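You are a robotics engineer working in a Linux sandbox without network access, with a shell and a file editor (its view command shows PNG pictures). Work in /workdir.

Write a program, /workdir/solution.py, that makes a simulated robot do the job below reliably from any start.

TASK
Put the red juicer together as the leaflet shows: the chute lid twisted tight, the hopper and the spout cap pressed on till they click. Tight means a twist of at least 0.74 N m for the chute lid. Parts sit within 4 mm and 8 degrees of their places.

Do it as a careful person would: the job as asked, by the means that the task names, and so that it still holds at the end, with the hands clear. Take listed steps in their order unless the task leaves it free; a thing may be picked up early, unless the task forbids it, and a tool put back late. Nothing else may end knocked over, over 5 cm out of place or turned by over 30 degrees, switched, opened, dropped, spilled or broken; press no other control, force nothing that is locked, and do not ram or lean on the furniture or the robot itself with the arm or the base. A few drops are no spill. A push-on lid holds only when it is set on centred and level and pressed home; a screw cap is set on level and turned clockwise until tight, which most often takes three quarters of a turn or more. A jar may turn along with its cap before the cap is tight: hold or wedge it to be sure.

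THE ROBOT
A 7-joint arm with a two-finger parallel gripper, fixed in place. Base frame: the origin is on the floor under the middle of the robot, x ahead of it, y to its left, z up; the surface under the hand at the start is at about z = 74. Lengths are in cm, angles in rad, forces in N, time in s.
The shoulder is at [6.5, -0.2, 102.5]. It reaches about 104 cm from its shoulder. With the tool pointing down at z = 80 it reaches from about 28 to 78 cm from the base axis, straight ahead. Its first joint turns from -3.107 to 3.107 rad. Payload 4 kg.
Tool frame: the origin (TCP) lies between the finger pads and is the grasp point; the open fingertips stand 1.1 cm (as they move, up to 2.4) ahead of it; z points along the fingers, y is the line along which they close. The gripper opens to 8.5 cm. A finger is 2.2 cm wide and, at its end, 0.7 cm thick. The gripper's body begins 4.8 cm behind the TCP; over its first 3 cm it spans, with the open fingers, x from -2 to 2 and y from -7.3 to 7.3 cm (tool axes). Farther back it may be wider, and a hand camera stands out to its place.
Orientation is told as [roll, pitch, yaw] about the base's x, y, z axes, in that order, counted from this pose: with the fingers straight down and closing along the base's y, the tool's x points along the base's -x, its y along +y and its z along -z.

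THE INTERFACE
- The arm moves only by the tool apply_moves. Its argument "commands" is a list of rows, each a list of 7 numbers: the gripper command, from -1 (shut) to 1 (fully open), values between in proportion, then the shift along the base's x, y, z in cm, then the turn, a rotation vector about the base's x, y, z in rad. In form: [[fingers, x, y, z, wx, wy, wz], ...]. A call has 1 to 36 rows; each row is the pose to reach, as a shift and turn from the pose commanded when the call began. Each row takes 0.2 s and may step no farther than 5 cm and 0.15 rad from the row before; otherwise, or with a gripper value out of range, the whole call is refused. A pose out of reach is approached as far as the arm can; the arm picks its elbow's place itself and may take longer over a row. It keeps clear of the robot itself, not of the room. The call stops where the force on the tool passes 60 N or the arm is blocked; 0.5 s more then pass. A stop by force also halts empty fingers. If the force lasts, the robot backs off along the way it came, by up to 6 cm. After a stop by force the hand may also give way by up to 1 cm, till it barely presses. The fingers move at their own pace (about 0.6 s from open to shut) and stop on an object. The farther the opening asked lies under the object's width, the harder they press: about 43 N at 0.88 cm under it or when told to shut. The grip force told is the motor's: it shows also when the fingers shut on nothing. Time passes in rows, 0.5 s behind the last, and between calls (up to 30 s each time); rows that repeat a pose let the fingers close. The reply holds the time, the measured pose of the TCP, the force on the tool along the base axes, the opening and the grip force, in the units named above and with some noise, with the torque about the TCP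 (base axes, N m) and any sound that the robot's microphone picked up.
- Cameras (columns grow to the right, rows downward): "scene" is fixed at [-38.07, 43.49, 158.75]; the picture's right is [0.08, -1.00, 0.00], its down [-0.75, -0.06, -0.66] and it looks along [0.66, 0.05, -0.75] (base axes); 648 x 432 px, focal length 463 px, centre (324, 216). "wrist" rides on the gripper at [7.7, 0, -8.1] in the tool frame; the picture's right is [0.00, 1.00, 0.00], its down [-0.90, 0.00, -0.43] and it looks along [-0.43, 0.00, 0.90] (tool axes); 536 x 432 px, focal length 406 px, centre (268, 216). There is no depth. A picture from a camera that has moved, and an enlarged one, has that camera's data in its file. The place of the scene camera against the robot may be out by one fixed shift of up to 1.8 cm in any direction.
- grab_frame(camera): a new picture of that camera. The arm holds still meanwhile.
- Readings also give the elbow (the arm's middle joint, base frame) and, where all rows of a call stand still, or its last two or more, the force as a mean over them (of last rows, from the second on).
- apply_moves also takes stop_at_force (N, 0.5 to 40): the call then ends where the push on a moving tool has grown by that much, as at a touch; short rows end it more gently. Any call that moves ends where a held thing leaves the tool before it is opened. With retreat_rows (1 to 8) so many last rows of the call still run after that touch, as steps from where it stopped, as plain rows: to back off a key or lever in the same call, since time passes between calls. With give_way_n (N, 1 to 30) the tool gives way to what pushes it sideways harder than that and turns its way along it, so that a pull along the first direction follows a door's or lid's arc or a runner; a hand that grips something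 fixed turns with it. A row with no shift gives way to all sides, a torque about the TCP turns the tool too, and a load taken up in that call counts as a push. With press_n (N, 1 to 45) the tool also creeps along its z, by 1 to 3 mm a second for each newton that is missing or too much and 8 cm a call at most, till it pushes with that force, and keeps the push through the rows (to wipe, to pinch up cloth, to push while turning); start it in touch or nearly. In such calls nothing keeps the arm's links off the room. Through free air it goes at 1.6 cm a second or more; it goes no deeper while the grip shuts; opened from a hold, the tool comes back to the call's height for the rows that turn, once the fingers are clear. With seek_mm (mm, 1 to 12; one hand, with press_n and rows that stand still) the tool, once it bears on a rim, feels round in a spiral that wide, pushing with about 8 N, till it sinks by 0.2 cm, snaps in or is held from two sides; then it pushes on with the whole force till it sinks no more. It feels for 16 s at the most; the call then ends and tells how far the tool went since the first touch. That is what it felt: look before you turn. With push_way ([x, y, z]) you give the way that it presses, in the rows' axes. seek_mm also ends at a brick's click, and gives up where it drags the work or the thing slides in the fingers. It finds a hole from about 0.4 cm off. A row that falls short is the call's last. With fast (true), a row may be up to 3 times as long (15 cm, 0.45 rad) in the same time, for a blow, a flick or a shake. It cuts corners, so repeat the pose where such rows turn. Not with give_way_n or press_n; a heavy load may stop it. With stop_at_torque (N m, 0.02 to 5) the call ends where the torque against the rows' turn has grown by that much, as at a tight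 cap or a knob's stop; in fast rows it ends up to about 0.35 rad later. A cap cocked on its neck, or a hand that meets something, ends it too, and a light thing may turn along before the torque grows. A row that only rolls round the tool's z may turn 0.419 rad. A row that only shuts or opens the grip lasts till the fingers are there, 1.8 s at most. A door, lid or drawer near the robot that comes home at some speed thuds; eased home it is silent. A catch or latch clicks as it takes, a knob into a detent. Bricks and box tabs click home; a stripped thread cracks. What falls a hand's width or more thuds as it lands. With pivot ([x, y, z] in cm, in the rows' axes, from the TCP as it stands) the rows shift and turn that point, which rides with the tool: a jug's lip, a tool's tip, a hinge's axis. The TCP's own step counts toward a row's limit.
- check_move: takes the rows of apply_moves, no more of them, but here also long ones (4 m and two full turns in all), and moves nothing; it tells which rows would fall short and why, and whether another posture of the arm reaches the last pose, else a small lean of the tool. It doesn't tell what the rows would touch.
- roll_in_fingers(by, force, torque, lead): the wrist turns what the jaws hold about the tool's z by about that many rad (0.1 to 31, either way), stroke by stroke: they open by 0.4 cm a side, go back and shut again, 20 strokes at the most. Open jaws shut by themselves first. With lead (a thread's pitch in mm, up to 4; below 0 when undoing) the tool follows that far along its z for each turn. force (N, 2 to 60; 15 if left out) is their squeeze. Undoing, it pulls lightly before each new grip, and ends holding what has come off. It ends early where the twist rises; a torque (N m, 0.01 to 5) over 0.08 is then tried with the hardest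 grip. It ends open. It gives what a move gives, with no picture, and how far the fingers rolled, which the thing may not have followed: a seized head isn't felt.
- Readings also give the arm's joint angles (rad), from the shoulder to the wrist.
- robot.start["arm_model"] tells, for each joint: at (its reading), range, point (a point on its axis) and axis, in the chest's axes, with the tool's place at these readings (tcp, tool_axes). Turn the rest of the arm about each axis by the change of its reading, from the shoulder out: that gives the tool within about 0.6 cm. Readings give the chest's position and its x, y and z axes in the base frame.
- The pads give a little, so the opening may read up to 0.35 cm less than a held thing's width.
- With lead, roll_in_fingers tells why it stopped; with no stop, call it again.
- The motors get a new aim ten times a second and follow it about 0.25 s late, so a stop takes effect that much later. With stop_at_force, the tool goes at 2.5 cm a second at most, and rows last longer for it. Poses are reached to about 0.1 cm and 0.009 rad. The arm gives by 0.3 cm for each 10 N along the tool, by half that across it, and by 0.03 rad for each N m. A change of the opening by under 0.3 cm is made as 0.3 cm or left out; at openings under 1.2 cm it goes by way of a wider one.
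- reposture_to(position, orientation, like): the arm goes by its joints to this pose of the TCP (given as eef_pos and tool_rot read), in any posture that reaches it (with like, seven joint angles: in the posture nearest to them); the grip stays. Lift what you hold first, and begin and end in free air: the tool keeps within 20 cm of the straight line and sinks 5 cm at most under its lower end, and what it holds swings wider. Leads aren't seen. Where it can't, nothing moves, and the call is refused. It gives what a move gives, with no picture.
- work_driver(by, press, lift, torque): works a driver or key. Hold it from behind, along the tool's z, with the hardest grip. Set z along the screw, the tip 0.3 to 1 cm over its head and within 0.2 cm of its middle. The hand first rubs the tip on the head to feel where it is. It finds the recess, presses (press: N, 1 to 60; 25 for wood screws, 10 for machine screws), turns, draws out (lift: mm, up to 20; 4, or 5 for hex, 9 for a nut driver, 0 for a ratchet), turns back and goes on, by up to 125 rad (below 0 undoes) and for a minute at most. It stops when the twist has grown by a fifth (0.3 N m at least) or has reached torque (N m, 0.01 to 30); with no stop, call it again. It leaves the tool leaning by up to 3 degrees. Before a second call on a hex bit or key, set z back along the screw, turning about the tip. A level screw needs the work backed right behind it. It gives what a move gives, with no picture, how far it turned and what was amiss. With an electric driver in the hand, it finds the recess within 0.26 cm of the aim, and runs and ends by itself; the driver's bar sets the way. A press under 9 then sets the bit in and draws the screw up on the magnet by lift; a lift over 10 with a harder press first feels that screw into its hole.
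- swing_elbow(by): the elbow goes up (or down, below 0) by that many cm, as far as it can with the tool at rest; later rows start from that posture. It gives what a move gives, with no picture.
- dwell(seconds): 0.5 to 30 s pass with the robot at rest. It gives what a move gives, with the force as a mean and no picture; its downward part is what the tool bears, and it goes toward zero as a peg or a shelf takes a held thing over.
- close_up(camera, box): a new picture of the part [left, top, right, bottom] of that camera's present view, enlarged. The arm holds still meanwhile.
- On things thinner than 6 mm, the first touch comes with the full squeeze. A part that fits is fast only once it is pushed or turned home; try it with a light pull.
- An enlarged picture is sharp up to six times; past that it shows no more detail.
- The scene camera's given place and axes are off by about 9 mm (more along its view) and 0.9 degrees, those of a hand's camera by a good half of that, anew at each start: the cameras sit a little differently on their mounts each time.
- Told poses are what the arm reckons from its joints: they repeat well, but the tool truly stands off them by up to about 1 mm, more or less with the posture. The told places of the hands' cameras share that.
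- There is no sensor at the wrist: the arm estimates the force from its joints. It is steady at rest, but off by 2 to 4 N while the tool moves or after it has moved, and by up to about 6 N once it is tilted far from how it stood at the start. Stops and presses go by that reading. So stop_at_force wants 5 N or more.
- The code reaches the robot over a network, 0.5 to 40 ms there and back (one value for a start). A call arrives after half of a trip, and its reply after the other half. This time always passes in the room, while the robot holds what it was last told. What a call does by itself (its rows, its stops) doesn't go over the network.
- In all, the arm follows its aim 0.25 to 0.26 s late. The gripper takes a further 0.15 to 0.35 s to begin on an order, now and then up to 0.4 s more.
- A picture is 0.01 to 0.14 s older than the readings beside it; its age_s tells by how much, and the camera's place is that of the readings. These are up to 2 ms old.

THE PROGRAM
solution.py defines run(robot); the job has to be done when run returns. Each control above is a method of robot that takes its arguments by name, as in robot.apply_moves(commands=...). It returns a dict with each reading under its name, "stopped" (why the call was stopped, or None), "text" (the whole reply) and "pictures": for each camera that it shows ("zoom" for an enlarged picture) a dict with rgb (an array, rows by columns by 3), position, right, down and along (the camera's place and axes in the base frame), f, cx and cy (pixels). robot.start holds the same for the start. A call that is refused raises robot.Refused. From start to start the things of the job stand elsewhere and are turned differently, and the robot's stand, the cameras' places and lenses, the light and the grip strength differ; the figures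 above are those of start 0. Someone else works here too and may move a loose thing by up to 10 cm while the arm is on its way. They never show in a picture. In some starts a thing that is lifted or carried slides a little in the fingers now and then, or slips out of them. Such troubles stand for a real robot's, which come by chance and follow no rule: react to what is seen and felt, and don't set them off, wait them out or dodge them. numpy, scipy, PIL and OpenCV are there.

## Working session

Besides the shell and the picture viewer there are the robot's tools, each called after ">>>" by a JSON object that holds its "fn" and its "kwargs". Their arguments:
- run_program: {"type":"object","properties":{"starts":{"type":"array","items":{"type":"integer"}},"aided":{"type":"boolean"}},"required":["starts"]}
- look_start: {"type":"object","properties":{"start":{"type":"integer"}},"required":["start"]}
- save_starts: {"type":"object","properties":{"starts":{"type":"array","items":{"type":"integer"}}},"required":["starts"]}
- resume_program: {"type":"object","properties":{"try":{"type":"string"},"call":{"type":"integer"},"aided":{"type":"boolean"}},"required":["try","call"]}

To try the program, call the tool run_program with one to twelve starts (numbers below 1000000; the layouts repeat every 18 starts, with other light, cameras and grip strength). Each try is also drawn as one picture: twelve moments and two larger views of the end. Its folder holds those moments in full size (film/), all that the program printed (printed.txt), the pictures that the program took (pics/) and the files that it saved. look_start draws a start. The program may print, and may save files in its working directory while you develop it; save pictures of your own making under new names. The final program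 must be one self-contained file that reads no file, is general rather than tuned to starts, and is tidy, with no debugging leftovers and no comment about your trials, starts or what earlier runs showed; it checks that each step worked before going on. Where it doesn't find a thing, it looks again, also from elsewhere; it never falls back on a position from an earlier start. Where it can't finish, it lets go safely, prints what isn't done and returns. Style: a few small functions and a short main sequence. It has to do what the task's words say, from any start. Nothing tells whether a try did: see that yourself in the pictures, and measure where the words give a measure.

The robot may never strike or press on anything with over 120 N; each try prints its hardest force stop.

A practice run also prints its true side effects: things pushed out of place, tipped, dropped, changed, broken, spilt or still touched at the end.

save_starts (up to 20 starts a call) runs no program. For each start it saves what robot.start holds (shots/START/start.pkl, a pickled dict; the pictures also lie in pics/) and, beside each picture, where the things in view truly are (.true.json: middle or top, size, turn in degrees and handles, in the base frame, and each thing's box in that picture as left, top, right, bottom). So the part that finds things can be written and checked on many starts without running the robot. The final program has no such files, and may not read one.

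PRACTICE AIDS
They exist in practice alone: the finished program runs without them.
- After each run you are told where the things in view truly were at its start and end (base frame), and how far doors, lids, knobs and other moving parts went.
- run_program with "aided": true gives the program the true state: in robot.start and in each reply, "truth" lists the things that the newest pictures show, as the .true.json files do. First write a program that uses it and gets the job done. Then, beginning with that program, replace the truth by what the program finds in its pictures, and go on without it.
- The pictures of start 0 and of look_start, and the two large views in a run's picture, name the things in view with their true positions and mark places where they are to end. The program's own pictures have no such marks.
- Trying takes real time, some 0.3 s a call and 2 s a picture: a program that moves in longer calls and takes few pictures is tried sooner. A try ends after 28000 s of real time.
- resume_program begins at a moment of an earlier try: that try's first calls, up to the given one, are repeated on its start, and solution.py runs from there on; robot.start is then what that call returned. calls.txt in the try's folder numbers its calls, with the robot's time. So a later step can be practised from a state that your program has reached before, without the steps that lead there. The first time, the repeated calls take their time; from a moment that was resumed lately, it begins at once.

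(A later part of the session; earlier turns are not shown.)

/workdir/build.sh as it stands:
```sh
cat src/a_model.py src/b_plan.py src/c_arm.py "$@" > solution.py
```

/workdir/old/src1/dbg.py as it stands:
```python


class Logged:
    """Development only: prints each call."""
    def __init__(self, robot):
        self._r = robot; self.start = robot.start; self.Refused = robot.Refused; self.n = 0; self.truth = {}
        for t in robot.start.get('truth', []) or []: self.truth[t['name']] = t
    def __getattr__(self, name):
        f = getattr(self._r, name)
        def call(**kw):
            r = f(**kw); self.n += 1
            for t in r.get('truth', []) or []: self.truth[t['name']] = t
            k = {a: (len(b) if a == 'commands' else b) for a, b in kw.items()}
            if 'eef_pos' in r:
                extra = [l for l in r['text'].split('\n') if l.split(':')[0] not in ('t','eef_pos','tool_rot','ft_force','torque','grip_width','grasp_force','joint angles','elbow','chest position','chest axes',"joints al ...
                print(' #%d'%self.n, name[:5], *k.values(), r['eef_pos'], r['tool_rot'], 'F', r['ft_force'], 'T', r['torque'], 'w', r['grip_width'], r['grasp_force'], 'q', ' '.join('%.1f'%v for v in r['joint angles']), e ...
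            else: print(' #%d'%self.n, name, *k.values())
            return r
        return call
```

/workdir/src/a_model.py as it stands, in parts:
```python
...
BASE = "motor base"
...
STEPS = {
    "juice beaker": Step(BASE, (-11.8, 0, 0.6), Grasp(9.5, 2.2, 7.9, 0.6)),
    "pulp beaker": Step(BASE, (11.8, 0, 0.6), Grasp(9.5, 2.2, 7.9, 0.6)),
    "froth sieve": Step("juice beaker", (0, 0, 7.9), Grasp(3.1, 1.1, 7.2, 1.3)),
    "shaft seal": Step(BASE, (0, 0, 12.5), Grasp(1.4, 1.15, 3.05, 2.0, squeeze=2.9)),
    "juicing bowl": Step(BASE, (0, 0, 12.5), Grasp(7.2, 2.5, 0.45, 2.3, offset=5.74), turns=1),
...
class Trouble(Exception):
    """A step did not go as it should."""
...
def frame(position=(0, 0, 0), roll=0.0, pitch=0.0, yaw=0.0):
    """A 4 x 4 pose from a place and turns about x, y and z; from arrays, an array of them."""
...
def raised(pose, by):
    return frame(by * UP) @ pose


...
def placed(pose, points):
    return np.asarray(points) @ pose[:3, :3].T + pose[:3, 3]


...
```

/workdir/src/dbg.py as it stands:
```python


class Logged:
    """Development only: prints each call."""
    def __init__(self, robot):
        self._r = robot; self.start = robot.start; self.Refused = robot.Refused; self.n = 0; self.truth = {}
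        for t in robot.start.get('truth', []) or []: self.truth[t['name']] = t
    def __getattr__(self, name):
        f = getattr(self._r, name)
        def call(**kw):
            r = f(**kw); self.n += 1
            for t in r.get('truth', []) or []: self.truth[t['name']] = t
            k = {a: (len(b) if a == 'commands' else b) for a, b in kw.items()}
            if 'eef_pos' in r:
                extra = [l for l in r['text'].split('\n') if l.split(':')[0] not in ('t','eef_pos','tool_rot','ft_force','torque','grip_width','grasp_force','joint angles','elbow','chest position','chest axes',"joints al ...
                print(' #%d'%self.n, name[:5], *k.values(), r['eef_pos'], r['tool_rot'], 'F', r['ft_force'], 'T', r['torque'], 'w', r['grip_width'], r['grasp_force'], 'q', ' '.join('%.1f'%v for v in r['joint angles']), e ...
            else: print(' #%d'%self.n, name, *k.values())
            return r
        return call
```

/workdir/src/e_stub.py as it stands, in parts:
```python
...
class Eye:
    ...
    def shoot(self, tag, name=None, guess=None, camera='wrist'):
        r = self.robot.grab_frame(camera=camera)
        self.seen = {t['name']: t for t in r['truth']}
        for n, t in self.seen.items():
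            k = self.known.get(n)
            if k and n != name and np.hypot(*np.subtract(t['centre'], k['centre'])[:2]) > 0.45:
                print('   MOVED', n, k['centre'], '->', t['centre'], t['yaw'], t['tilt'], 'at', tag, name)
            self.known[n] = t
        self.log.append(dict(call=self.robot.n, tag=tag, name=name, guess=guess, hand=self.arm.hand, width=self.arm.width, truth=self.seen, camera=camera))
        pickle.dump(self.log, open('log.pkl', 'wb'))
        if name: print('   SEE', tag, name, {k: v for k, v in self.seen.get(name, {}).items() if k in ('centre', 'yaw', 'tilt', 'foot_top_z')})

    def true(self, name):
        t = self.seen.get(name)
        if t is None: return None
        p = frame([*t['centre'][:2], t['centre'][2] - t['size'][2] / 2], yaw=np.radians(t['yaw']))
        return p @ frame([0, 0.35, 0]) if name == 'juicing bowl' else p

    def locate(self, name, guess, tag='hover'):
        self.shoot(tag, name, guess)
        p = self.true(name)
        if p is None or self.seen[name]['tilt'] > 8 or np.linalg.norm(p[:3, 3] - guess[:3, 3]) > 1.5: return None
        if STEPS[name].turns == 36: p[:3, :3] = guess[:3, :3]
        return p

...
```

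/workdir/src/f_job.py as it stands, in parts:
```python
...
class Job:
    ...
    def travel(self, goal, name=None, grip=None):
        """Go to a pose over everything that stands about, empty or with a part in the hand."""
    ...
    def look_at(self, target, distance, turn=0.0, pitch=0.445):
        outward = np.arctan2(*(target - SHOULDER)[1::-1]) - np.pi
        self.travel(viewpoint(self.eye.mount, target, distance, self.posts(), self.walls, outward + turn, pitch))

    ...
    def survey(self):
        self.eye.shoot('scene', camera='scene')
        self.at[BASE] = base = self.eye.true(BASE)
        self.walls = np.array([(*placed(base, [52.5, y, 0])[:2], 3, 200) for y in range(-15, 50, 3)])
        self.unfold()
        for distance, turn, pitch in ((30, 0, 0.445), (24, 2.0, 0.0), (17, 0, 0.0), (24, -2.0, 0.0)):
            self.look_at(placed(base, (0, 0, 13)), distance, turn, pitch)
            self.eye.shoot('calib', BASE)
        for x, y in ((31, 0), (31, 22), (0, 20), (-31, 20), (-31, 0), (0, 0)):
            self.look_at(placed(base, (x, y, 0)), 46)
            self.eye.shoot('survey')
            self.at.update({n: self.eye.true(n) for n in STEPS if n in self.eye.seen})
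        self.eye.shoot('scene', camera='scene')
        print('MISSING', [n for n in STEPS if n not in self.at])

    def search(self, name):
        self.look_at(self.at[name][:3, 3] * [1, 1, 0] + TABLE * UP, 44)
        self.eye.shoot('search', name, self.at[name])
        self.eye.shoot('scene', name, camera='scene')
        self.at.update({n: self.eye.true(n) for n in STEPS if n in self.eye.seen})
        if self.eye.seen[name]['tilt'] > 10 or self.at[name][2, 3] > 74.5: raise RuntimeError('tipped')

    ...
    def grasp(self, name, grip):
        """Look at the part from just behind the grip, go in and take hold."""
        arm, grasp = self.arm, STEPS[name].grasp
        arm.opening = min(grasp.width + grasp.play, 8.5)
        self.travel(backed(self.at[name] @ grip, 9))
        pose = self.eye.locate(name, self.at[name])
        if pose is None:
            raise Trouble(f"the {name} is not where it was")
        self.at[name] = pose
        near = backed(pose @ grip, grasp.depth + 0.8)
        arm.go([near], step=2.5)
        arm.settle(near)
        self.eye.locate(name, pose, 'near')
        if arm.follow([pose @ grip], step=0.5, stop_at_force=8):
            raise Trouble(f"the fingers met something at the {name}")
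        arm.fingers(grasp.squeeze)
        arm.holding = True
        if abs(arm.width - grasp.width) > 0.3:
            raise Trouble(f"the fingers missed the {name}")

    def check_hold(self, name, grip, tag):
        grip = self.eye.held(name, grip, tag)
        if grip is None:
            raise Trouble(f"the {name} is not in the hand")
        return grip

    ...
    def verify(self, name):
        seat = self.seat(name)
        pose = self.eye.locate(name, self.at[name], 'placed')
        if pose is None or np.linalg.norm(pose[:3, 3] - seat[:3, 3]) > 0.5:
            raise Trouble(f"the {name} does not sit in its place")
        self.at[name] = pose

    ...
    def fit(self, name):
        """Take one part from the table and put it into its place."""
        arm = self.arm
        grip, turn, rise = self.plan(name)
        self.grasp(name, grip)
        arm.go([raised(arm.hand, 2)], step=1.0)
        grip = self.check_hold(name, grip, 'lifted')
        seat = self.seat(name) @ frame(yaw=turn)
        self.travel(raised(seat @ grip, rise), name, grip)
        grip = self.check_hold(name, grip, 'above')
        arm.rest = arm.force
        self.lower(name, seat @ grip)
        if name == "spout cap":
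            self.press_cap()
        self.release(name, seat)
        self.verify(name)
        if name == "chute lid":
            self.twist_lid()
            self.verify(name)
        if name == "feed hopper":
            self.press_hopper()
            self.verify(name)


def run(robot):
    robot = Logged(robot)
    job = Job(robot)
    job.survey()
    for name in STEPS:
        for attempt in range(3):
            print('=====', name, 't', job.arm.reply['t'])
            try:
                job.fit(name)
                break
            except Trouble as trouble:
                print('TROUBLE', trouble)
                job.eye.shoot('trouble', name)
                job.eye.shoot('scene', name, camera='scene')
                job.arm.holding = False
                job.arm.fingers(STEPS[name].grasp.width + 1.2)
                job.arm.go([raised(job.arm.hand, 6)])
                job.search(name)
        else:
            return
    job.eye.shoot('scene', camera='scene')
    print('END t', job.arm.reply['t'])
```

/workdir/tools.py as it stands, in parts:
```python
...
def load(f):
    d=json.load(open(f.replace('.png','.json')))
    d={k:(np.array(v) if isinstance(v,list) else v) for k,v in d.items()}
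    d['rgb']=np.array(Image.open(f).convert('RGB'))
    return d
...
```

```bash
cd /workdir; head -n 62 runs/019_start0/printed.txt | cut -c1-200; for s in 2 6; do echo START $s; grep -v '^ #' runs/019_start$s/printed.txt | cut -c1-170 | grep -v 'SEE \(hover\|near\|calib\)'; done
```

```text
 #1 grab_frame scene
 #2 apply 3 [24.93, 37.54, 112.41] [-0.002, 0.002, -0.068] F [0.5, -0.7, -0.4] T [-0.08, -0.18, -0.06] w 8.52 0.1 q 1.1 0.3 0.0 1.3 -0.0 1.6 2.0 
 #3 repos [24.858366609267435, 37.52814955244219, 112.5] [0, 0.3, np.float64(-2.036451965225299)] [np.float64(1.1051406883644943), 0.2, 0, 1.4, 0, 1.1, 0] [24.8, 37.54, 112.48] [0.0, 0.298, -2.035] F 
 #4 apply 3 [24.98, 37.5, 106.3] [-0.002, 0.398, -2.037] F [0.1, 0.9, 1.1] T [-0.42, 0.07, -0.09] w 8.52 0.0 q 1.1 0.0 0.1 1.9 -0.0 0.9 0.0 
 #5 apply 1 [24.81, 37.58, 106.32] [-0.002, 0.398, -2.035] F [0.4, 0.7, 1.4] T [-0.3, 0.08, -0.05] w 8.52 0.1 q 1.1 0.0 0.0 1.9 -0.0 0.9 0.0 
 #6 grab_frame wrist
   SEE calib motor base {'centre': [26.0, 39.8, 82.2], 'yaw': -45.0, 'tilt': 0, 'foot_top_z': [74.0, 90.5]}
 #7 apply 20 [23.3, 39.94, 100.43] [0.002, 0.005, -0.04] F [1.5, -0.3, 1.6] T [-0.15, 0.03, 0.05] w 8.52 0.1 q 1.0 0.4 -0.3 1.6 0.1 1.2 1.8 
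 #8 apply 1 [23.4, 39.83, 100.31] [0.001, 0.005, -0.033] F [0.9, 0.0, 2.0] T [-0.21, -0.1, 0.02] w 8.52 0.3 q 0.9 0.4 -0.3 1.6 0.1 1.2 1.9 
 #9 apply 1 [23.41, 39.92, 100.37] [0.002, -0.003, -0.042] F [0.9, -0.2, 2.0] T [-0.13, -0.06, -0.1] w 8.52 0.1 q 1.0 0.4 -0.3 1.6 0.1 1.2 1.8 
 #10 grab_frame wrist
   SEE calib motor base {'centre': [26.0, 39.8, 82.2], 'yaw': -45.0, 'tilt': 0, 'foot_top_z': [74.0, 90.5]}
 #11 apply 20 [25.79, 39.43, 94.09] [-0.003, -0.005, -2.032] F [0.2, 0.7, 1.8] T [-0.31, 0.02, -0.02] w 8.52 0.0 q 1.2 0.4 0.2 1.7 -0.1 1.0 0.1 
 #12 grab_frame wrist
   SEE calib motor base {'centre': [26.7, 37.2, 82.2], 'yaw': -45.0, 'tilt': 0, 'foot_top_z': [74.0, 90.5]}
 #13 apply 20 [27.66, 37.78, 100.32] [-0.002, 0.005, 2.243] F [0.7, -0.5, 1.2] T [0.06, 0.02, -0.21] w 8.52 0.1 q 1.5 0.4 0.7 1.6 -0.2 1.2 -1.7 
 #14 swing 10 [27.68, 37.77, 100.32] [0.0, 0.005, 2.244] F [1.0, -0.3, 0.8] T [0.06, 0.1, -0.18] w 8.52 0.1 q 1.4 0.4 0.5 1.6 -0.2 1.2 -1.8 ['out of reach, approached as far as the arm can: row 1']
 #15 grab_frame wrist
   SEE calib motor base {'centre': [26.7, 37.2, 82.2], 'yaw': -45.0, 'tilt': 0, 'foot_top_z': [74.0, 90.5]}
 #16 apply 15 [46.25, 17.14, 109.37] [0.007, 0.399, -2.735] F [0.6, 0.2, 0.8] T [-0.35, 0.2, -0.1] w 8.52 0.0 q 0.8 0.0 0.4 1.8 -0.0 1.0 0.0 
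 #17 grab_frame wrist
 #18 apply 7 [61.94, 32.64, 109.24] [-0.002, 0.4, -2.614] F [0.2, 0.1, 1.8] T [-0.29, 0.08, -0.17] w 8.52 0.1 q 0.7 0.5 0.4 1.1 -0.2 1.2 0.1 
 #19 apply 1 [61.96, 32.52, 109.31] [-0.002, 0.4, -2.614] F [0.4, 0.7, 1.5] T [-0.33, 0.11, -0.21] w 8.52 0.2 q 0.7 0.5 0.4 1.1 -0.2 1.2 0.1 
 #20 grab_frame wrist
 #21 apply 9 [39.14, 52.39, 109.39] [0.004, 0.403, -2.138] F [0.8, 0.7, 2.0] T [-0.3, -0.01, -0.15] w 8.52 0.1 q 1.1 0.5 0.2 1.2 -0.1 1.1 0.1 
 #22 apply 1 [39.13, 52.35, 109.22] [-0.007, 0.396, -2.14] F [-0.2, 0.6, 1.7] T [-0.37, -0.07, -0.11] w 8.52 0.1 q 1.1 0.5 0.2 1.2 -0.1 1.1 0.1 
 #23 apply 1 [39.15, 52.46, 109.33] [0.002, 0.402, -2.129] F [0.2, 0.6, 1.3] T [-0.34, -0.07, -0.15] w 8.52 0.1 q 1.1 0.5 0.2 1.2 -0.1 1.1 0.1 
 #24 grab_frame wrist
 #25 apply 9 [17.44, 70.6, 108.9] [0.003, 0.497, -1.735] F [0.7, 1.0, 1.2] T [-0.2, 0.05, -0.08] w 8.52 0.0 q 1.5 0.6 0.1 0.9 -0.1 1.1 0.0 
 #26 apply 1 [17.3, 70.58, 109.05] [0.002, 0.499, -1.726] F [-0.2, 1.5, 1.8] T [-0.3, -0.04, -0.18] w 8.52 0.0 q 1.5 0.6 0.1 0.9 -0.1 1.1 0.0 
 #27 apply 1 [17.42, 70.56, 108.88] [0.002, 0.499, -1.726] F [-0.2, 1.5, 1.8] T [-0.31, -0.12, -0.09] w 8.52 0.1 q 1.5 0.6 0.1 0.9 -0.1 1.1 0.1 
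 #28 apply 1 [17.34, 70.57, 108.99] [-0.002, 0.508, -1.735] F [0.3, 1.4, 1.4] T [-0.28, -0.1, -0.04] w 8.52 0.0 q 1.5 0.6 0.1 0.9 -0.1 1.1 0.0 
 #29 grab_frame wrist
 #30 apply 5 [4.19, 59.9, 109.28] [-0.003, 0.398, -1.539] F [1.0, 1.1, 1.8] T [-0.33, -0.02, -0.11] w 8.52 0.1 q 1.6 0.4 0.0 1.3 -0.0 1.1 0.0 
 #31 grab_frame wrist
 #32 apply 9 [25.11, 38.18, 109.35] [-0.007, 0.4, -2.042] F [0.4, 0.4, 0.6] T [-0.22, 0.13, -0.12] w 8.52 0.1 q 1.3 -0.0 0.2 1.8 -0.0 1.0 0.0 
 #33 apply 1 [25.19, 38.25, 109.33] [0.007, 0.396, -2.035] F [0.2, 0.4, 0.6] T [-0.23, 0.03, -0.06] w 8.52 0.1 q 1.3 -0.0 0.2 1.8 0.0 1.0 -0.0 
 #34 grab_frame wrist
 #35 grab_frame scene
MISSING []
===== juice beaker t 45.4
 #36 apply 16 [33.67, 56.18, 91.57] [-0.005, 0.0, -0.958] F [0.7, -0.4, 0.8] T [-0.09, -0.03, -0.08] w 8.52 0.2 q 1.1 0.9 0.0 0.9 -0.0 1.3 1.1 
 #37 grab_frame wrist
   SEE hover juice beaker {'centre': [33.7, 56.2, 78.8], 'yaw': 15.0, 'tilt': 0, 'foot_top_z': [74.0, 83.5]}
 #38 apply 3 [33.78, 56.26, 85.65] [0.005, 0.0, -0.96] F [0.0, -0.7, 1.5] T [-0.09, -0.08, -0.11] w 8.52 0.1 q 1.1 0.9 0.0 1.0 -0.0 1.2 1.1 
 #39 apply 1 [33.66, 56.21, 85.61] [0.005, 0.0, -0.96] F [0.1, -0.3, 0.9] T [-0.09, -0.05, -0.12] w 8.52 0.0 q 1.1 0.9 0.0 1.0 -0.0 1.2 1.1 
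 #40 grab_frame wrist
   SEE near juice beaker {'centre': [33.7, 56.2, 78.8], 'yaw': 15.0, 'tilt': 0, 'foot_top_z': [74.0, 83.5]}
 #41 apply 6 8 [33.72, 56.17, 82.63] [-0.003, 0.005, -0.96] F [-0.9, -0.3, 1.1] T [-0.05, -0.11, -0.06] w 8.52 0.2 q 1.1 0.9 0.0 1.1 -0.0 1.1 1.1 
 #42 apply 1 [33.71, 56.14, 82.68] [-0.007, 0.0, -0.96] F [-0.5, -0.5, 3.0] T [-0.13, -0.11, -0.19] w 7.92 42.1 q 1.1 1.0 0.0 1.1 -0.0 1.1 1.1 ['mean force: [-0.55, -0.47, 1.74]']
 #43 apply 3 [33.75, 56.11, 84.67] [-0.007, 0.0, -0.96] F [0.3, 0.3, -0.1] T [-0.24, 0.06, -0.11] w 7.92 43.1 q 1.1 0.9 0.0 1.0 -0.0 1.2 1.1 
 #44 grab_frame wrist
   SEE lifted juice beaker {'centre': [33.7, 56.1, 80.7], 'yaw': 15.0, 'tilt': 0, 'foot_top_z': [76.0, 85.5]}
   in hand off [-0.    0.02 -0.14]
 #45 apply 13 [17.61, 48.09, 85.21] [-0.002, 0.002, -0.96] F [0.7, 0.3, 0.4] T [-0.03, 0.1, 0.06] w 7.92 43.1 q 1.3 0.6 -0.0 1.6 0.0 0.9 0.8 
 #46 apply 1 [17.72, 48.21, 85.35] [-0.002, 0.002, -0.96] F [0.3, 0.5, 0.3] T [-0.1, -0.04, -0.03] w 7.92 42.9 q 1.3 0.6 -0.0 1.6 0.0 0.9 0.9 
 #47 apply 1 [17.61, 48.09, 85.22] [0.006, -0.002, -0.962] F [0.0, 0.2, 0.3] T [-0.05, -0.12, -0.12] w 7.92 42.7 q 1.3 0.6 -0.0 1.6 0.0 0.9 0.8 
 #48 grab_frame wrist
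   SEE above juice beaker {'centre': [17.6, 48.1, 81.3], 'yaw': 15.0, 'tilt': 1, 'foot_top_z': [76.5, 86.1]}
   in hand off [-0.06 -0.03  0.05]
 #49 apply 1 [17.71, 48.12, 85.23] [-0.002, 0.002, -0.96] F [-0.3, 0.8, 0.3] T [-0.08, -0.11, -0.17] w 7.92 43.1 q 1.3 0.6 -0.0 1.6 0.0 0.9 0.9 
 #50 apply 4 6 [17.77, 48.24, 83.8] [-0.002, 0.001, -0.962] F [-0.1, 1.3, 1.2] T [-0.18, -0.08, 0.01] w 7.92 42.4 q 1.3 0.7 0.0 1.6 -0.0 0.8 0.9 
START 2
MISSING []
===== juice beaker t 48.3
   SEE lifted juice beaker {'centre': [40.5, 69.2, 80.8], 'yaw': -110.0, 'tilt': 0, 'foot_top_z': [76.0, 85.5]}
   in hand off [-0.06 -0.01 -0.1 ]
   SEE above juice beaker {'centre': [26.9, 51.0, 81.2], 'yaw': -163.0, 'tilt': 1, 'foot_top_z': [76.4, 86.1]}
   in hand off [-0.03 -0.01 -0.06]
   touch [-0.02 -0.06  0.05]
   SEE placed juice beaker {'centre': [27.0, 51.0, 79.4], 'yaw': -163.0, 'tilt': 0, 'foot_top_z': [74.6, 84.1]}
===== pulp beaker t 71.8
   SEE lifted pulp beaker {'centre': [53.1, 53.9, 80.6], 'yaw': 137.0, 'tilt': 0, 'foot_top_z': [75.9, 85.4]}
   in hand off [-0.09  0.02 -0.21]
   SEE above pulp beaker {'centre': [43.2, 33.8, 81.4], 'yaw': 164.0, 'tilt': 1, 'foot_top_z': [76.6, 86.1]}
   in hand off [ 0.11 -0.01  0.1 ]
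   touch [ 0.08 -0.01  0.13]
   SEE placed pulp beaker {'centre': [43.0, 33.8, 79.4], 'yaw': 164.0, 'tilt': 0, 'foot_top_z': [74.6, 84.1]}
===== froth sieve t 97.4
   SEE lifted froth sieve {'centre': [58.5, 37.9, 77.4], 'yaw': -47.0, 'tilt': 0, 'foot_top_z': [75.8, 79.0]}
   in hand off [-0.06 -0.01 -0.11]
   SEE above froth sieve {'centre': [27.0, 51.0, 87.3], 'yaw': -47.0, 'tilt': 0, 'foot_top_z': [85.8, 88.9]}
   in hand off [ 0.05  0.03 -0.02]
   touch [ 0.08  0.04 -0.07]
   SEE placed froth sieve {'centre': [27.1, 51.0, 84.1], 'yaw': -47.0, 'tilt': 0, 'foot_top_z': [82.5, 85.6]}
===== shaft seal t 117.0
   SEE lifted shaft seal {'centre': [54.8, 30.3, 76.8], 'yaw': 23.0, 'tilt': 0, 'foot_top_z': [76.0, 77.5]}
   in hand off [-0.05  0.05  0.11]
   SEE above shaft seal {'centre': [35.1, 42.4, 92.7], 'yaw': 26.0, 'tilt': 1, 'foot_top_z': [92.0, 93.4]}
   in hand off [ 0.07  0.03 -0.03]
   touch [-0.   -0.02  0.08]
   SEE placed shaft seal {'centre': [35.0, 42.3, 87.2], 'yaw': 27.0, 'tilt': 0, 'foot_top_z': [86.5, 87.9]}
===== juicing bowl t 140.9
   SEE lifted juicing bowl {'centre': [6.3, 69.2, 79.5], 'yaw': -120.0, 'tilt': 0, 'foot_top_z': [75.9, 83.2]}
   in hand off [ 0.15 -0.11 -0.1 ]
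   SEE above juicing bowl {'centre': [34.9, 42.3, 95.6], 'yaw': -48.0, 'tilt': 0, 'foot_top_z': [91.9, 99.3]}
   in hand off [ 0.17  0.18 -0.03]
   touch [0.03 0.05 0.03]
   SEE placed juicing bowl {'centre': [34.9, 42.3, 90.1], 'yaw': -48.0, 'tilt': 0, 'foot_top_z': [86.5, 93.7]}
===== spout cap t 165.1
   SEE lifted spout cap {'centre': [43.5, 55.0, 77.0], 'yaw': -72.0, 'tilt': 0, 'foot_top_z': [76.0, 78.1]}
   in hand off [ 0. -0.  0.]
   SEE above spout cap {'centre': [28.2, 50.2, 93.4], 'yaw': -48.0, 'tilt': 0, 'foot_top_z': [92.3, 94.4]}
   in hand off [-0.01 -0.01  0.07]
   touch [-0.03  0.1  -0.02]
   cap push 1.0 H -0.0 V 4.1 dz 0.12
   cap push 1.7 H 2.4 V 2.9 dz 0.18
   cap push 2.4 H 3.5 V 1.5 dz 0.19
   cap push 3.1 H 4.3 V 3.1 dz 0.19
   cap push 3.8 H 4.9 V 2.8 dz 0.19
   cap push 4.5 H 4.8 V 4.3 dz 0.18
   cap push 5.2 H 5.6 V 3.8 dz 0.18
   cap push 5.9 H 6.3 V 5.4 dz 0.18
   cap push 6.6 H 6.0 V 7.0 dz 0.17
   cap push 7.3 H 6.9 V 6.8 dz 0.17
   cap push 8.0 H 6.8 V 6.8 dz 0.17
   cap push 8.7 H 7.6 V 8.0 dz 0.17
   cap push 9.4 H 7.1 V 9.7 dz 0.16
   cap push 10.1 H 9.0 V 9.3 dz 0.16
   cap push 10.8 H 8.9 V 8.9 dz 0.16
   cap push 11.5 H 8.7 V 10.6 dz 0.15
   cap push 12.2 H 9.9 V 10.9 dz 0.06
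   SEE placed spout cap {'centre': [28.3, 50.2, 90.6], 'yaw': -47.0, 'tilt': 0, 'foot_top_z': [89.5, 91.6]}
===== wiper cage t 200.7
   SEE lifted wiper cage {'centre': [15.7, 56.4, 78.5], 'yaw': -44.0, 'tilt': 0, 'foot_top_z': [76.0, 81.0]}
   in hand off [-0.11  0.04 -0.07]
   SEE above wiper cage {'centre': [35.0, 42.6, 97.7], 'yaw': -48.0, 'tilt': 0, 'foot_top_z': [95.2, 100.3]}
   in hand off [-0.07  0.06 -0.09]
   SEE placed wiper cage {'centre': [35.2, 42.6, 90.1], 'yaw': -44.0, 'tilt': 0, 'foot_top_z': [87.6, 92.6]}
===== cone strainer t 222.3
   SEE lifted cone strainer {'centre': [26.0, 67.1, 78.8], 'yaw': 44.0, 'tilt': 1, 'foot_top_z': [76.0, 81.7]}
   in hand off [-0.08  0.04 -0.03]
   SEE above cone strainer {'centre': [35.2, 42.6, 98.0], 'yaw': 46.0, 'tilt': 1, 'foot_top_z': [95.1, 100.9]}
   in hand off [ 0.02  0.08 -0.07]
   SEE placed cone strainer {'centre': [35.6, 42.6, 90.6], 'yaw': 44.0, 'tilt': 3, 'foot_top_z': [87.5, 93.7]}
===== screw auger t 241.1
   SEE lifted screw auger {'centre': [80.7, 35.3, 80.4], 'yaw': 35.0, 'tilt': 0, 'foot_top_z': [76.0, 84.9]}
   in hand off [-0.01  0.09 -0.09]
   SEE above screw auger {'centre': [35.1, 42.4, 99.8], 'yaw': 53.0, 'tilt': 1, 'foot_top_z': [95.4, 104.3]}
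   in hand off [0.02 0.01 0.08]
   touch [0.05 0.03 0.32]
   SEE placed screw auger {'centre': [35.2, 42.4, 92.6], 'yaw': 54.0, 'tilt': 3, 'foot_top_z': [87.9, 97.3]}
===== chute lid t 274.0
   SEE lifted chute lid {'centre': [72.2, 47.7, 81.6], 'yaw': 81.0, 'tilt': 0, 'foot_top_z': [76.0, 87.2]}
   in hand off [ 0.05 -0.03 -0.06]
   SEE above chute lid {'centre': [35.1, 42.6, 104.2], 'yaw': 82.0, 'tilt': 0, 'foot_top_z': [98.6, 109.9]}
   in hand off [-0.1   0.02  0.  ]
   touch [0.06 0.04 0.76]
   touch [ 0.13 -0.04  0.08]
   SEE placed chute lid {'centre': [35.1, 42.4, 98.4], 'yaw': 81.0, 'tilt': 0, 'foot_top_z': [92.8, 104.0]}
   lid turned 0.14 T 0.04 w 5.54 Fz -1.3
   lid turned 0.28 T 0.19 w 5.54 Fz -0.4
   lid turned 0.42 T -0.02 w 5.54 Fz -1.6
   lid turned 0.56 T 0.20 w 5.54 Fz -0.9
   lid turned 0.70 T 0.30 w 5.54 Fz -0.9
   lid turned 0.84 T 0.18 w 5.54 Fz -0.4
   lid turned 0.98 T 0.10 w 5.54 Fz -0.6
   lid turned 1.12 T 0.19 w 5.54 Fz -0.3
   lid turned 1.26 T 0.36 w 5.54 Fz -2.8
   lid turned 1.31 T 0.44 w 5.54 Fz -3.7
   lid turned 1.36 T 0.57 w 5.54 Fz -2.1
   lid turned 1.41 T 0.66 w 5.54 Fz -1.0
   lid turned 1.46 T 0.88 w 5.54 Fz -0.5
   lid turned 1.51 T 0.96 w 5.54 Fz -1.7
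   lid turned 1.56 T 0.86 w 5.54 Fz 0.3
   lid turned 1.61 T 0.86 w 5.54 Fz -0.7
   lid turned 1.66 T 1.21 w 5.54 Fz -2.3
   SEE twist chute lid {'centre': [35.1, 42.4, 98.2], 'yaw': -11.0, 'tilt': 0, 'foot_top_z': [92.5, 103.8]}
   MOVED spout cap [28.6, 50.5, 90.6] -> [28.2, 50.2, 90.6] -47.0 0 at placed chute lid
   SEE placed chute lid {'centre': [35.1, 42.4, 98.1], 'yaw': -9.0, 'tilt': 0, 'foot_top_z': [92.5, 103.7]}
===== feed hopper t 335.9
   SEE lifted feed hopper {'centre': [49.8, 20.4, 78.2], 'yaw': 44.0, 'tilt': 0, 'foot_top_z': [76.0, 80.4]}
   in hand off [-0.1   0.01 -0.05]
   SEE above feed hopper {'centre': [35.1, 42.4, 107.5], 'yaw': 42.0, 'tilt': 0, 'foot_top_z': [105.2, 109.7]}
   in hand off [-0.03  0.06  0.03]
   touch [ 0.01 -0.05 -0.01]
   SEE placed feed hopper {'centre': [35.1, 42.4, 104.8], 'yaw': 41.0, 'tilt': 0, 'foot_top_z': [102.6, 107.0]}
   SEE placed feed hopper {'centre': [35.1, 42.4, 104.7], 'yaw': 41.0, 'tilt': 0, 'foot_top_z': [102.5, 106.9]}
===== food pusher t 371.1
   SEE lifted food pusher {'centre': [58.3, 11.7, 81.6], 'yaw': 128.0, 'tilt': 0, 'foot_top_z': [76.0, 87.2]}
   in hand off [-0.   -0.05 -0.03]
   SEE above food pusher {'centre': [35.1, 42.5, 114.1], 'yaw': 132.0, 'tilt': 0, 'foot_top_z': [108.4, 119.7]}
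   in hand off [-0.01  0.04  0.02]
   touch [-0.    0.02  0.06]
   SEE placed food pusher {'centre': [35.1, 42.4, 102.7], 'yaw': 132.0, 'tilt': 0, 'foot_top_z': [97.1, 108.3]}
END t 400.1
START 6
MISSING []
===== juice beaker t 54.1
   SEE lifted juice beaker {'centre': [41.4, 56.0, 80.7], 'yaw': 58.0, 'tilt': 0, 'foot_top_z': [76.0, 85.5]}
   in hand off [-0.08 -0.08 -0.13]
   SEE above juice beaker {'centre': [28.3, 44.7, 81.3], 'yaw': 65.0, 'tilt': 0, 'foot_top_z': [76.5, 86.1]}
   in hand off [-0.01  0.07  0.01]
   touch [-0.01  0.03  0.05]
   SEE placed juice beaker {'centre': [28.3, 44.6, 79.4], 'yaw': 65.0, 'tilt': 0, 'foot_top_z': [74.6, 84.1]}
===== pulp beaker t 76.2
   SEE lifted pulp beaker {'centre': [54.6, 47.4, 80.8], 'yaw': 86.0, 'tilt': 0, 'foot_top_z': [76.1, 85.6]}
   in hand off [-0.13  0.04  0.02]
   SEE above pulp beaker {'centre': [45.1, 28.0, 81.4], 'yaw': 95.0, 'tilt': 0, 'foot_top_z': [76.6, 86.1]}
   in hand off [0.12 0.03 0.05]
   touch [ 0.02 -0.02  0.12]
   SEE placed pulp beaker {'centre': [44.9, 27.9, 79.4], 'yaw': 95.0, 'tilt': 0, 'foot_top_z': [74.6, 84.1]}
===== froth sieve t 98.9
   SEE lifted froth sieve {'centre': [72.0, 39.1, 77.5], 'yaw': -148.0, 'tilt': 0, 'foot_top_z': [75.9, 79.0]}
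   in hand off [0.04 0.07 0.05]
   SEE above froth sieve {'centre': [28.1, 44.5, 87.3], 'yaw': -175.0, 'tilt': 0, 'foot_top_z': [85.7, 88.8]}
   in hand off [-0.14 -0.09 -0.01]
   touch [-0.01  0.08  0.01]
   SEE placed froth sieve {'centre': [28.3, 44.6, 84.1], 'yaw': -175.0, 'tilt': 0, 'foot_top_z': [82.5, 85.6]}
===== shaft seal t 125.9
   SEE lifted shaft seal {'centre': [65.1, 2.4, 76.8], 'yaw': 130.0, 'tilt': 1, 'foot_top_z': [76.1, 77.5]}
   in hand off [0.14 0.04 0.11]
   SEE above shaft seal {'centre': [36.4, 36.2, 92.7], 'yaw': 124.0, 'tilt': 1, 'foot_top_z': [92.0, 93.5]}
   in hand off [-0.17 -0.08 -0.06]
   touch [-0.02 -0.05 -0.03]
   SEE placed shaft seal {'centre': [36.6, 36.3, 87.2], 'yaw': 123.0, 'tilt': 0, 'foot_top_z': [86.5, 87.9]}
===== juicing bowl t 153.9
   SEE lifted juicing bowl {'centre': [9.6, 63.8, 79.5], 'yaw': 43.0, 'tilt': 0, 'foot_top_z': [75.9, 83.2]}
   in hand off [-0.12  0.07 -0.07]
   SEE above juicing bowl {'centre': [36.3, 36.1, 95.6], 'yaw': -45.0, 'tilt': 1, 'foot_top_z': [91.9, 99.4]}
   in hand off [-0.01  0.09 -0.08]
   touch [0.04 0.04 0.1 ]
   SEE placed juicing bowl {'centre': [36.4, 36.2, 90.1], 'yaw': -45.0, 'tilt': 0, 'foot_top_z': [86.5, 93.7]}
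===== spout cap t 177.0
   SEE lifted spout cap {'centre': [46.5, 42.4, 77.1], 'yaw': 130.0, 'tilt': 0, 'foot_top_z': [76.0, 78.1]}
   in hand off [-0.05 -0.04  0.05]
   SEE above spout cap {'centre': [29.3, 43.9, 93.3], 'yaw': -175.0, 'tilt': 0, 'foot_top_z': [92.2, 94.3]}
   in hand off [0.01 0.04 0.  ]
   touch [ 0.02  0.12 -0.19]
   cap push 1.0 H 1.2 V 3.8 dz 0.05
   cap push 1.7 H 2.1 V 3.6 dz 0.11
   cap push 2.4 H 3.3 V 2.7 dz 0.19
   cap push 3.1 H 3.8 V 2.9 dz 0.19
   cap push 3.8 H 5.4 V 4.1 dz 0.19
   cap push 4.5 H 5.4 V 4.2 dz 0.19
   cap push 5.2 H 5.4 V 4.1 dz 0.19
   cap push 5.9 H 5.3 V 5.7 dz 0.18
   cap push 6.6 H 6.4 V 5.8 dz 0.18
   cap push 7.3 H 6.2 V 7.4 dz 0.16
   cap push 8.0 H 7.8 V 7.1 dz 0.16
   cap push 8.7 H 7.8 V 7.0 dz 0.16
   cap push 9.4 H 8.9 V 8.8 dz 0.09
   SEE placed spout cap {'centre': [29.5, 43.7, 90.6], 'yaw': -175.0, 'tilt': 0, 'foot_top_z': [89.5, 91.6]}
===== wiper cage t 214.4
   SEE lifted wiper cage {'centre': [16.1, 49.5, 78.6], 'yaw': 133.0, 'tilt': 0, 'foot_top_z': [76.0, 81.1]}
   in hand off [-0.13  0.06  0.06]
   SEE above wiper cage {'centre': [36.5, 36.6, 97.9], 'yaw': 134.0, 'tilt': 0, 'foot_top_z': [95.3, 100.4]}
   in hand off [-0.14  0.09  0.07]
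   SEE placed wiper cage {'centre': [36.6, 36.4, 90.1], 'yaw': 134.0, 'tilt': 0, 'foot_top_z': [87.6, 92.6]}
===== cone strainer t 233.8
   SEE lifted cone strainer {'centre': [25.7, 58.8, 78.8], 'yaw': -114.0, 'tilt': 0, 'foot_top_z': [76.0, 81.7]}
   in hand off [-0.21  0.06 -0.07]
   SEE above cone strainer {'centre': [36.5, 36.5, 98.1], 'yaw': -115.0, 'tilt': 1, 'foot_top_z': [95.1, 101.0]}
   in hand off [-0.16  0.03 -0.02]
   SEE placed cone strainer {'centre': [36.7, 36.3, 90.4], 'yaw': -112.0, 'tilt': 0, 'foot_top_z': [87.6, 93.2]}
===== screw auger t 253.2
   SEE lifted screw auger {'centre': [80.7, 26.5, 80.3], 'yaw': 96.0, 'tilt': 0, 'foot_top_z': [75.9, 84.8]}
   in hand off [-0.04  0.12 -0.14]
   SEE above screw auger {'centre': [36.6, 36.3, 99.8], 'yaw': 106.0, 'tilt': 1, 'foot_top_z': [95.3, 104.2]}
   in hand off [-0.05 -0.09  0.05]
   touch [ 0.03 -0.04  0.15]
   SEE placed screw auger {'centre': [36.6, 36.3, 92.4], 'yaw': 106.0, 'tilt': 0, 'foot_top_z': [88.0, 96.8]}
===== chute lid t 283.2
   SEE lifted chute lid {'centre': [69.3, 14.6, 81.6], 'yaw': 38.0, 'tilt': 0, 'foot_top_z': [75.9, 87.2]}
   in hand off [-0.04 -0.06  0.05]
   SEE above chute lid {'centre': [36.5, 36.4, 104.0], 'yaw': 35.0, 'tilt': 0, 'foot_top_z': [98.4, 109.6]}
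   in hand off [-0.12 -0.02 -0.03]
   touch [0.06 0.07 0.87]
   touch [ 0.1  -0.08  0.07]
   SEE placed chute lid {'centre': [36.7, 36.3, 98.4], 'yaw': 35.0, 'tilt': 0, 'foot_top_z': [92.8, 104.0]}
   lid turned 0.14 T -0.11 w 5.57 Fz 0.7
   lid turned 0.28 T -0.05 w 5.57 Fz 1.3
   lid turned 0.42 T -0.16 w 5.57 Fz 2.1
   lid turned 0.56 T -0.21 w 5.57 Fz 1.1
   lid turned 0.70 T -0.04 w 5.57 Fz 0.8
   lid turned 0.84 T 0.00 w 5.57 Fz 0.2
   lid turned 0.98 T -0.06 w 5.57 Fz 1.0
   lid turned 1.12 T -0.07 w 5.57 Fz 1.2
   lid turned 1.26 T 0.11 w 5.57 Fz 0.3
   lid turned 1.40 T 0.40 w 5.57 Fz 1.1
   lid turned 1.45 T 0.39 w 5.57 Fz 1.3
   lid turned 1.50 T 0.59 w 5.57 Fz 1.4
   lid turned 1.55 T 0.66 w 5.57 Fz 1.9
   lid turned 1.60 T 0.65 w 5.57 Fz 1.0
   lid turned 1.65 T 0.76 w 5.57 Fz 0.8
   lid turned 1.70 T 0.54 w 5.60 Fz 0.2
   lid turned 1.75 T 0.52 w 5.60 Fz 1.4
   lid turned 1.80 T 0.37 w 5.57 Fz 0.2
   lid turned 1.85 T 0.19 w 5.51 Fz 0.6
   lid turned 1.90 T 0.33 w 5.48 Fz 2.5
   lid turned 1.95 T 0.75 w 5.51 Fz 1.8
   lid turned 2.00 T 0.83 w 5.57 Fz 2.1
   lid turned 2.05 T 0.66 w 5.60 Fz 2.0
   lid turned 2.10 T 0.59 w 5.60 Fz 2.0
   lid turned 2.15 T 0.31 w 5.60 Fz 3.2
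   lid turned 2.20 T 0.31 w 5.57 Fz 2.6
   lid turned 2.25 T 0.19 w 5.51 Fz 2.8
   lid turned 2.30 T 0.36 w 5.48 Fz 4.4
   lid turned 2.35 T 0.90 w 5.51 Fz 3.7
   lid turned 2.40 T 1.02 w 5.57 Fz 3.4
   SEE twist chute lid {'centre': [36.7, 36.3, 98.1], 'yaw': -57.0, 'tilt': 0, 'foot_top_z': [92.5, 103.8]}
   SEE placed chute lid {'centre': [36.7, 36.2, 98.1], 'yaw': -55.0, 'tilt': 0, 'foot_top_z': [92.5, 103.7]}
===== feed hopper t 344.0
   SEE lifted feed hopper {'centre': [50.1, 13.4, 78.2], 'yaw': -54.0, 'tilt': 0, 'foot_top_z': [76.0, 80.5]}
   in hand off [-0.13  0.11 -0.06]
   SEE above feed hopper {'centre': [36.6, 36.3, 107.5], 'yaw': -54.0, 'tilt': 0, 'foot_top_z': [105.3, 109.8]}
   in hand off [-0.13  0.05 -0.07]
   touch [ 0.01 -0.04  0.  ]
   SEE placed feed hopper {'centre': [36.6, 36.2, 104.8], 'yaw': -54.0, 'tilt': 0, 'foot_top_z': [102.6, 107.0]}
   SEE placed feed hopper {'centre': [36.7, 36.2, 104.7], 'yaw': -54.0, 'tilt': 0, 'foot_top_z': [102.5, 106.9]}
===== food pusher t 379.9
   SEE lifted food pusher {'centre': [58.4, 6.6, 81.6], 'yaw': -123.0, 'tilt': 1, 'foot_top_z': [76.0, 87.3]}
   in hand off [ 0.03  0.05 -0.01]
   SEE above food pusher {'centre': [36.7, 36.1, 114.2], 'yaw': -125.0, 'tilt': 1, 'foot_top_z': [108.5, 119.8]}
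   in hand off [-0.07 -0.14  0.05]
   touch [ 0.01 -0.07  0.08]
   SEE placed food pusher {'centre': [36.7, 36.4, 102.7], 'yaw': -125.0, 'tilt': 0, 'foot_top_z': [97.1, 108.3]}
END t 409.1
```

```bash
cd /workdir; cat > rel.py <<'EOF'
import pickle, sys, numpy as np
H={'juice beaker':(-11.8,74.6),'pulp beaker':(11.8,74.6),'froth sieve':(-11.8,82.5),'shaft seal':(0,86.5),'juicing bowl':(0,86.5),'spout cap':(-10.4,89.5),'wiper cage':(0,87.6),'cone strainer':(0,87.6),'screw auger':(0,88),'chute lid':(0,92.5),'feed hopper':(0,102.5),'food pusher':(0,97.1)}
def rel(T,b):
    out={}
    a=np.radians(b['yaw']); R=np.array([[np.cos(a),np.sin(a)],[-np.sin(a),np.cos(a)]])
    for n,(x,z) in H.items():
        if n not in T: continue
        t=T[n]; c=np.array(t['centre'][:2],float)
        if n=='juicing bowl': y=np.radians(t['yaw']); c+=0.35*np.array([-np.sin(y),np.cos(y)])
        d=R@(c-b['centre'][:2])-(x,0); dz=t['centre'][2]-t['size'][2]/2-z
        if np.hypot(*d)<2.5: out[n]='%s %.1f,%.1f,%.1f t%d'%(n.split()[0][0]+n.split()[1][:3],d[0],d[1],dz,t['tilt'])+(' y%d'%((t['yaw']-b['yaw']+90)%180-90) if n in('juicing bowl','wiper cage') else '')
    return out
if __name__=='__main__':
  for r in sys.argv[1:]:
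    L=pickle.load(open(r+'/log.pkl','rb')); b=None; print(r)
    for e in L:
        b=e['truth'].get('motor base',b)
        if e['tag']=='placed' and e['name'] in ('cone strainer','screw auger','food pusher'): print('  ',e['name'][:4],' | '.join(v for k,v in rel(e['truth'],b).items() if e['name']=='food pusher' or k in('shaft seal','juicing bowl','wiper cage','cone strainer','screw auger')))
EOF
python rel.py runs/019_start2 runs/019_start6; ls runs/019_start2; du -sh runs/019_start2; df -h /workdir | tail -1
```

```text
runs/019_start2
   cone ssea 0.0,0.0,0.0 t0 | jbow 0.1,0.1,0.0 t0 y-2 | wcag 0.1,0.2,0.0 t0 y3 | cstr 0.3,0.6,0.2 t3
   scre ssea 0.0,0.0,0.1 t4 | jbow 0.1,0.1,0.0 t0 y-2 | wcag -0.0,0.1,0.0 t0 y3 | cstr 0.3,0.3,0.2 t3 | saug 0.1,0.1,0.2 t3
   food jbea -0.0,-0.1,0.1 t0 | pbea -0.0,0.0,0.1 t0 | fsie 0.0,-0.0,0.0 t0 | ssea 0.1,0.1,0.0 t0 | jbow 0.1,0.1,0.0 t0 y-1 | scap 0.1,0.2,0.0 t0 | wcag 0.1,0.1,0.0 t0 y5 | cstr 0.1,0.1,0.0 t0 | saug 0.0,0.0,0.0 t0 | clid 0.1,0.1,0.0 t0 | fhop 0.1,0.1,0.0 t0 | fpus 0.1,0.1,0.0 t0
runs/019_start6
   cone ssea 0.0,0.0,0.0 t0 | jbow 0.0,0.1,0.0 t0 y-1 | wcag -0.1,0.1,0.0 t0 y-1 | cstr 0.1,0.1,0.0 t0
   scre jbow 0.0,0.1,0.0 t0 y-1 | wcag -0.1,0.1,0.0 t0 y-1 | cstr 0.1,0.1,0.0 t0 | saug 0.0,0.0,0.0 t0
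   food jbea -0.0,0.1,0.1 t0 | pbea 0.0,-0.1,0.1 t0 | fsie -0.0,0.1,0.0 t0 | jbow 0.1,0.1,0.0 t0 y-1 | scap 0.1,0.2,0.0 t0 | wcag 0.1,0.1,0.0 t0 y-2 | cstr 0.1,0.0,0.0 t0 | saug 0.1,-0.1,0.0 t0 | clid 0.1,0.0,0.0 t0 | fhop 0.1,0.0,0.0 t0 | fpus 0.0,0.1,0.0 t0
calls.txt
film
film.png
log.pkl
pics
printed.txt
solution.py
34M	runs/019_start2
/dev/vda        252G  1.8G   80G   3% /
```

View /workdir/runs/019_start2/film.png

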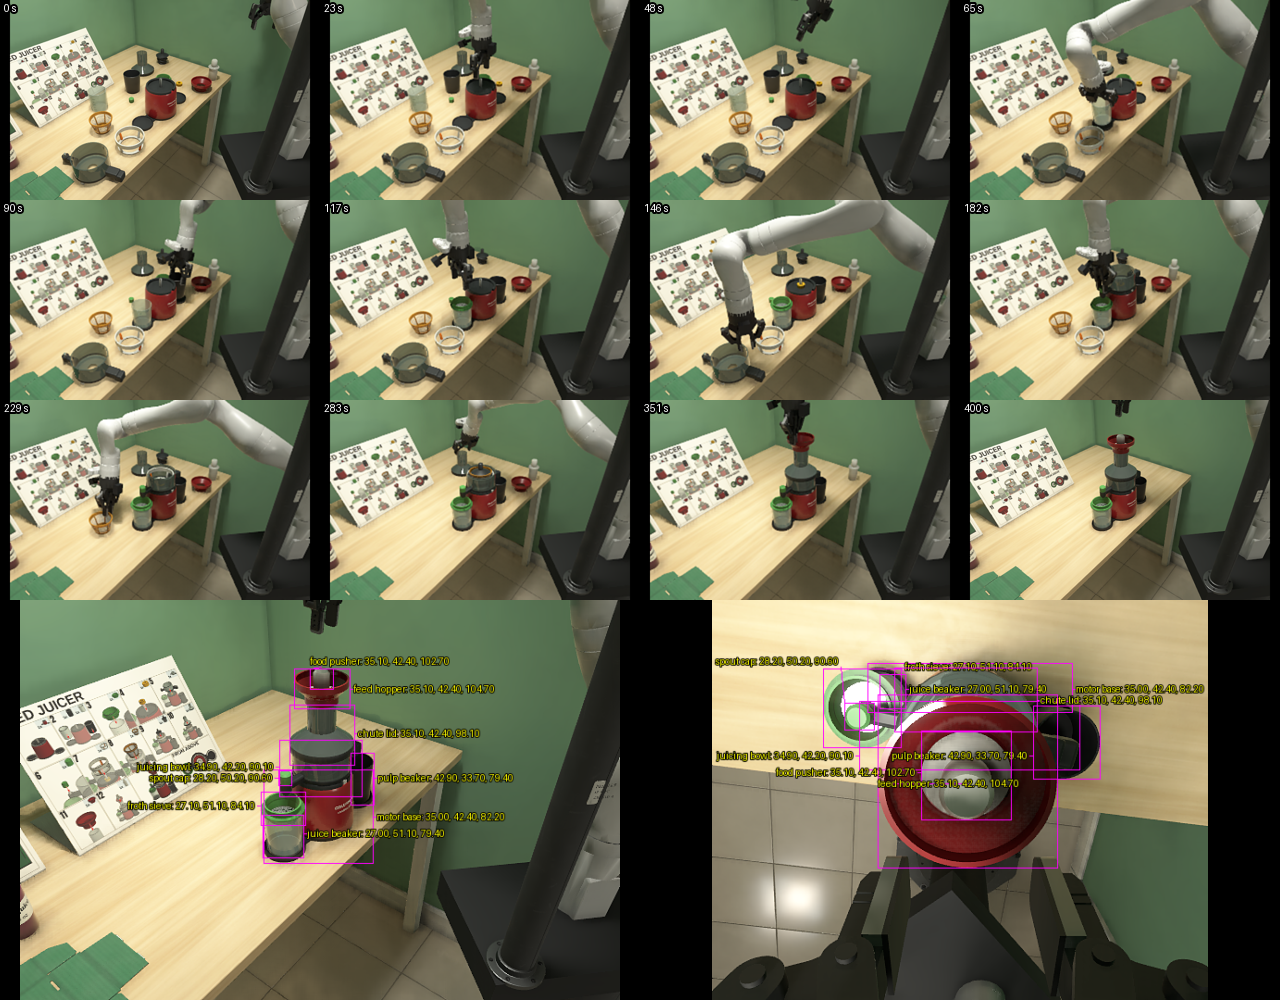

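```bash
cd /workdir; python - <<'EOF'
s=open('/workdir/src/f_job.py').read()
s=s.replace("(17, 0, 0.0)","(21, 0, 0.1)")
s=s.replace('''            self.look_at(placed(base, (0, 0, 13)), distance, turn, pitch)
            self.eye.shoot('calib', BASE)
''','''            self.look_at(placed(base, (0, 0, 13)), distance, turn, pitch)
            self.eye.shoot('calib', BASE)
            self.at[BASE] = base = self.eye.true(BASE)
''')
s=s.replace('''        grip = self.check_hold(name, grip, 'above')
''','''        grip = self.check_hold(name, grip, 'above')
        self.eye.shoot('above', name, camera='scene')
        if np.linalg.norm(self.eye.true(BASE)[:3, 3] - self.at[BASE][:3, 3]) > 0.5:
            print('BASE SHIFT')
            for n in [BASE] + list(STEPS)[:list(STEPS).index(name)]:
                if n in self.eye.seen: self.at[n] = self.eye.true(n)
            seat = self.seat(name) @ frame(yaw=turn)
            self.travel(raised(seat @ grip, rise), name, grip)
            grip = self.check_hold(name, grip, 'above')
''')
s=s.replace("pose[:3, 3] - seat[:3, 3]) > 0.5","pose[:3, 3] - seat[:3, 3]) > 0.7")
s=s.replace("raise RuntimeError('tipped')","raise SystemExit")
s=s.replace('''                job.search(name)
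        else:''','''                try: job.search(name)
                except SystemExit: return print('TIPPED')
        else:''')
s=s.replace('''        self.eye.locate(name, pose, 'near')
''','''        if self.eye.locate(name, pose, 'near') is None: raise Trouble('moved at near')
''')
open('/workdir/src/f_job.py','w').write(s)
s=open('/workdir/src/e_stub.py').read()
s=s.replace("if k and n != name and np.hypot","if k and (n != name or tag in ('calib', 'hover', 'near')) and np.hypot")
open('/workdir/src/e_stub.py','w').write(s)
EOF
sh build.sh src/dbg.py src/e_stub.py src/f_job.py
```

```text
(no output)
```

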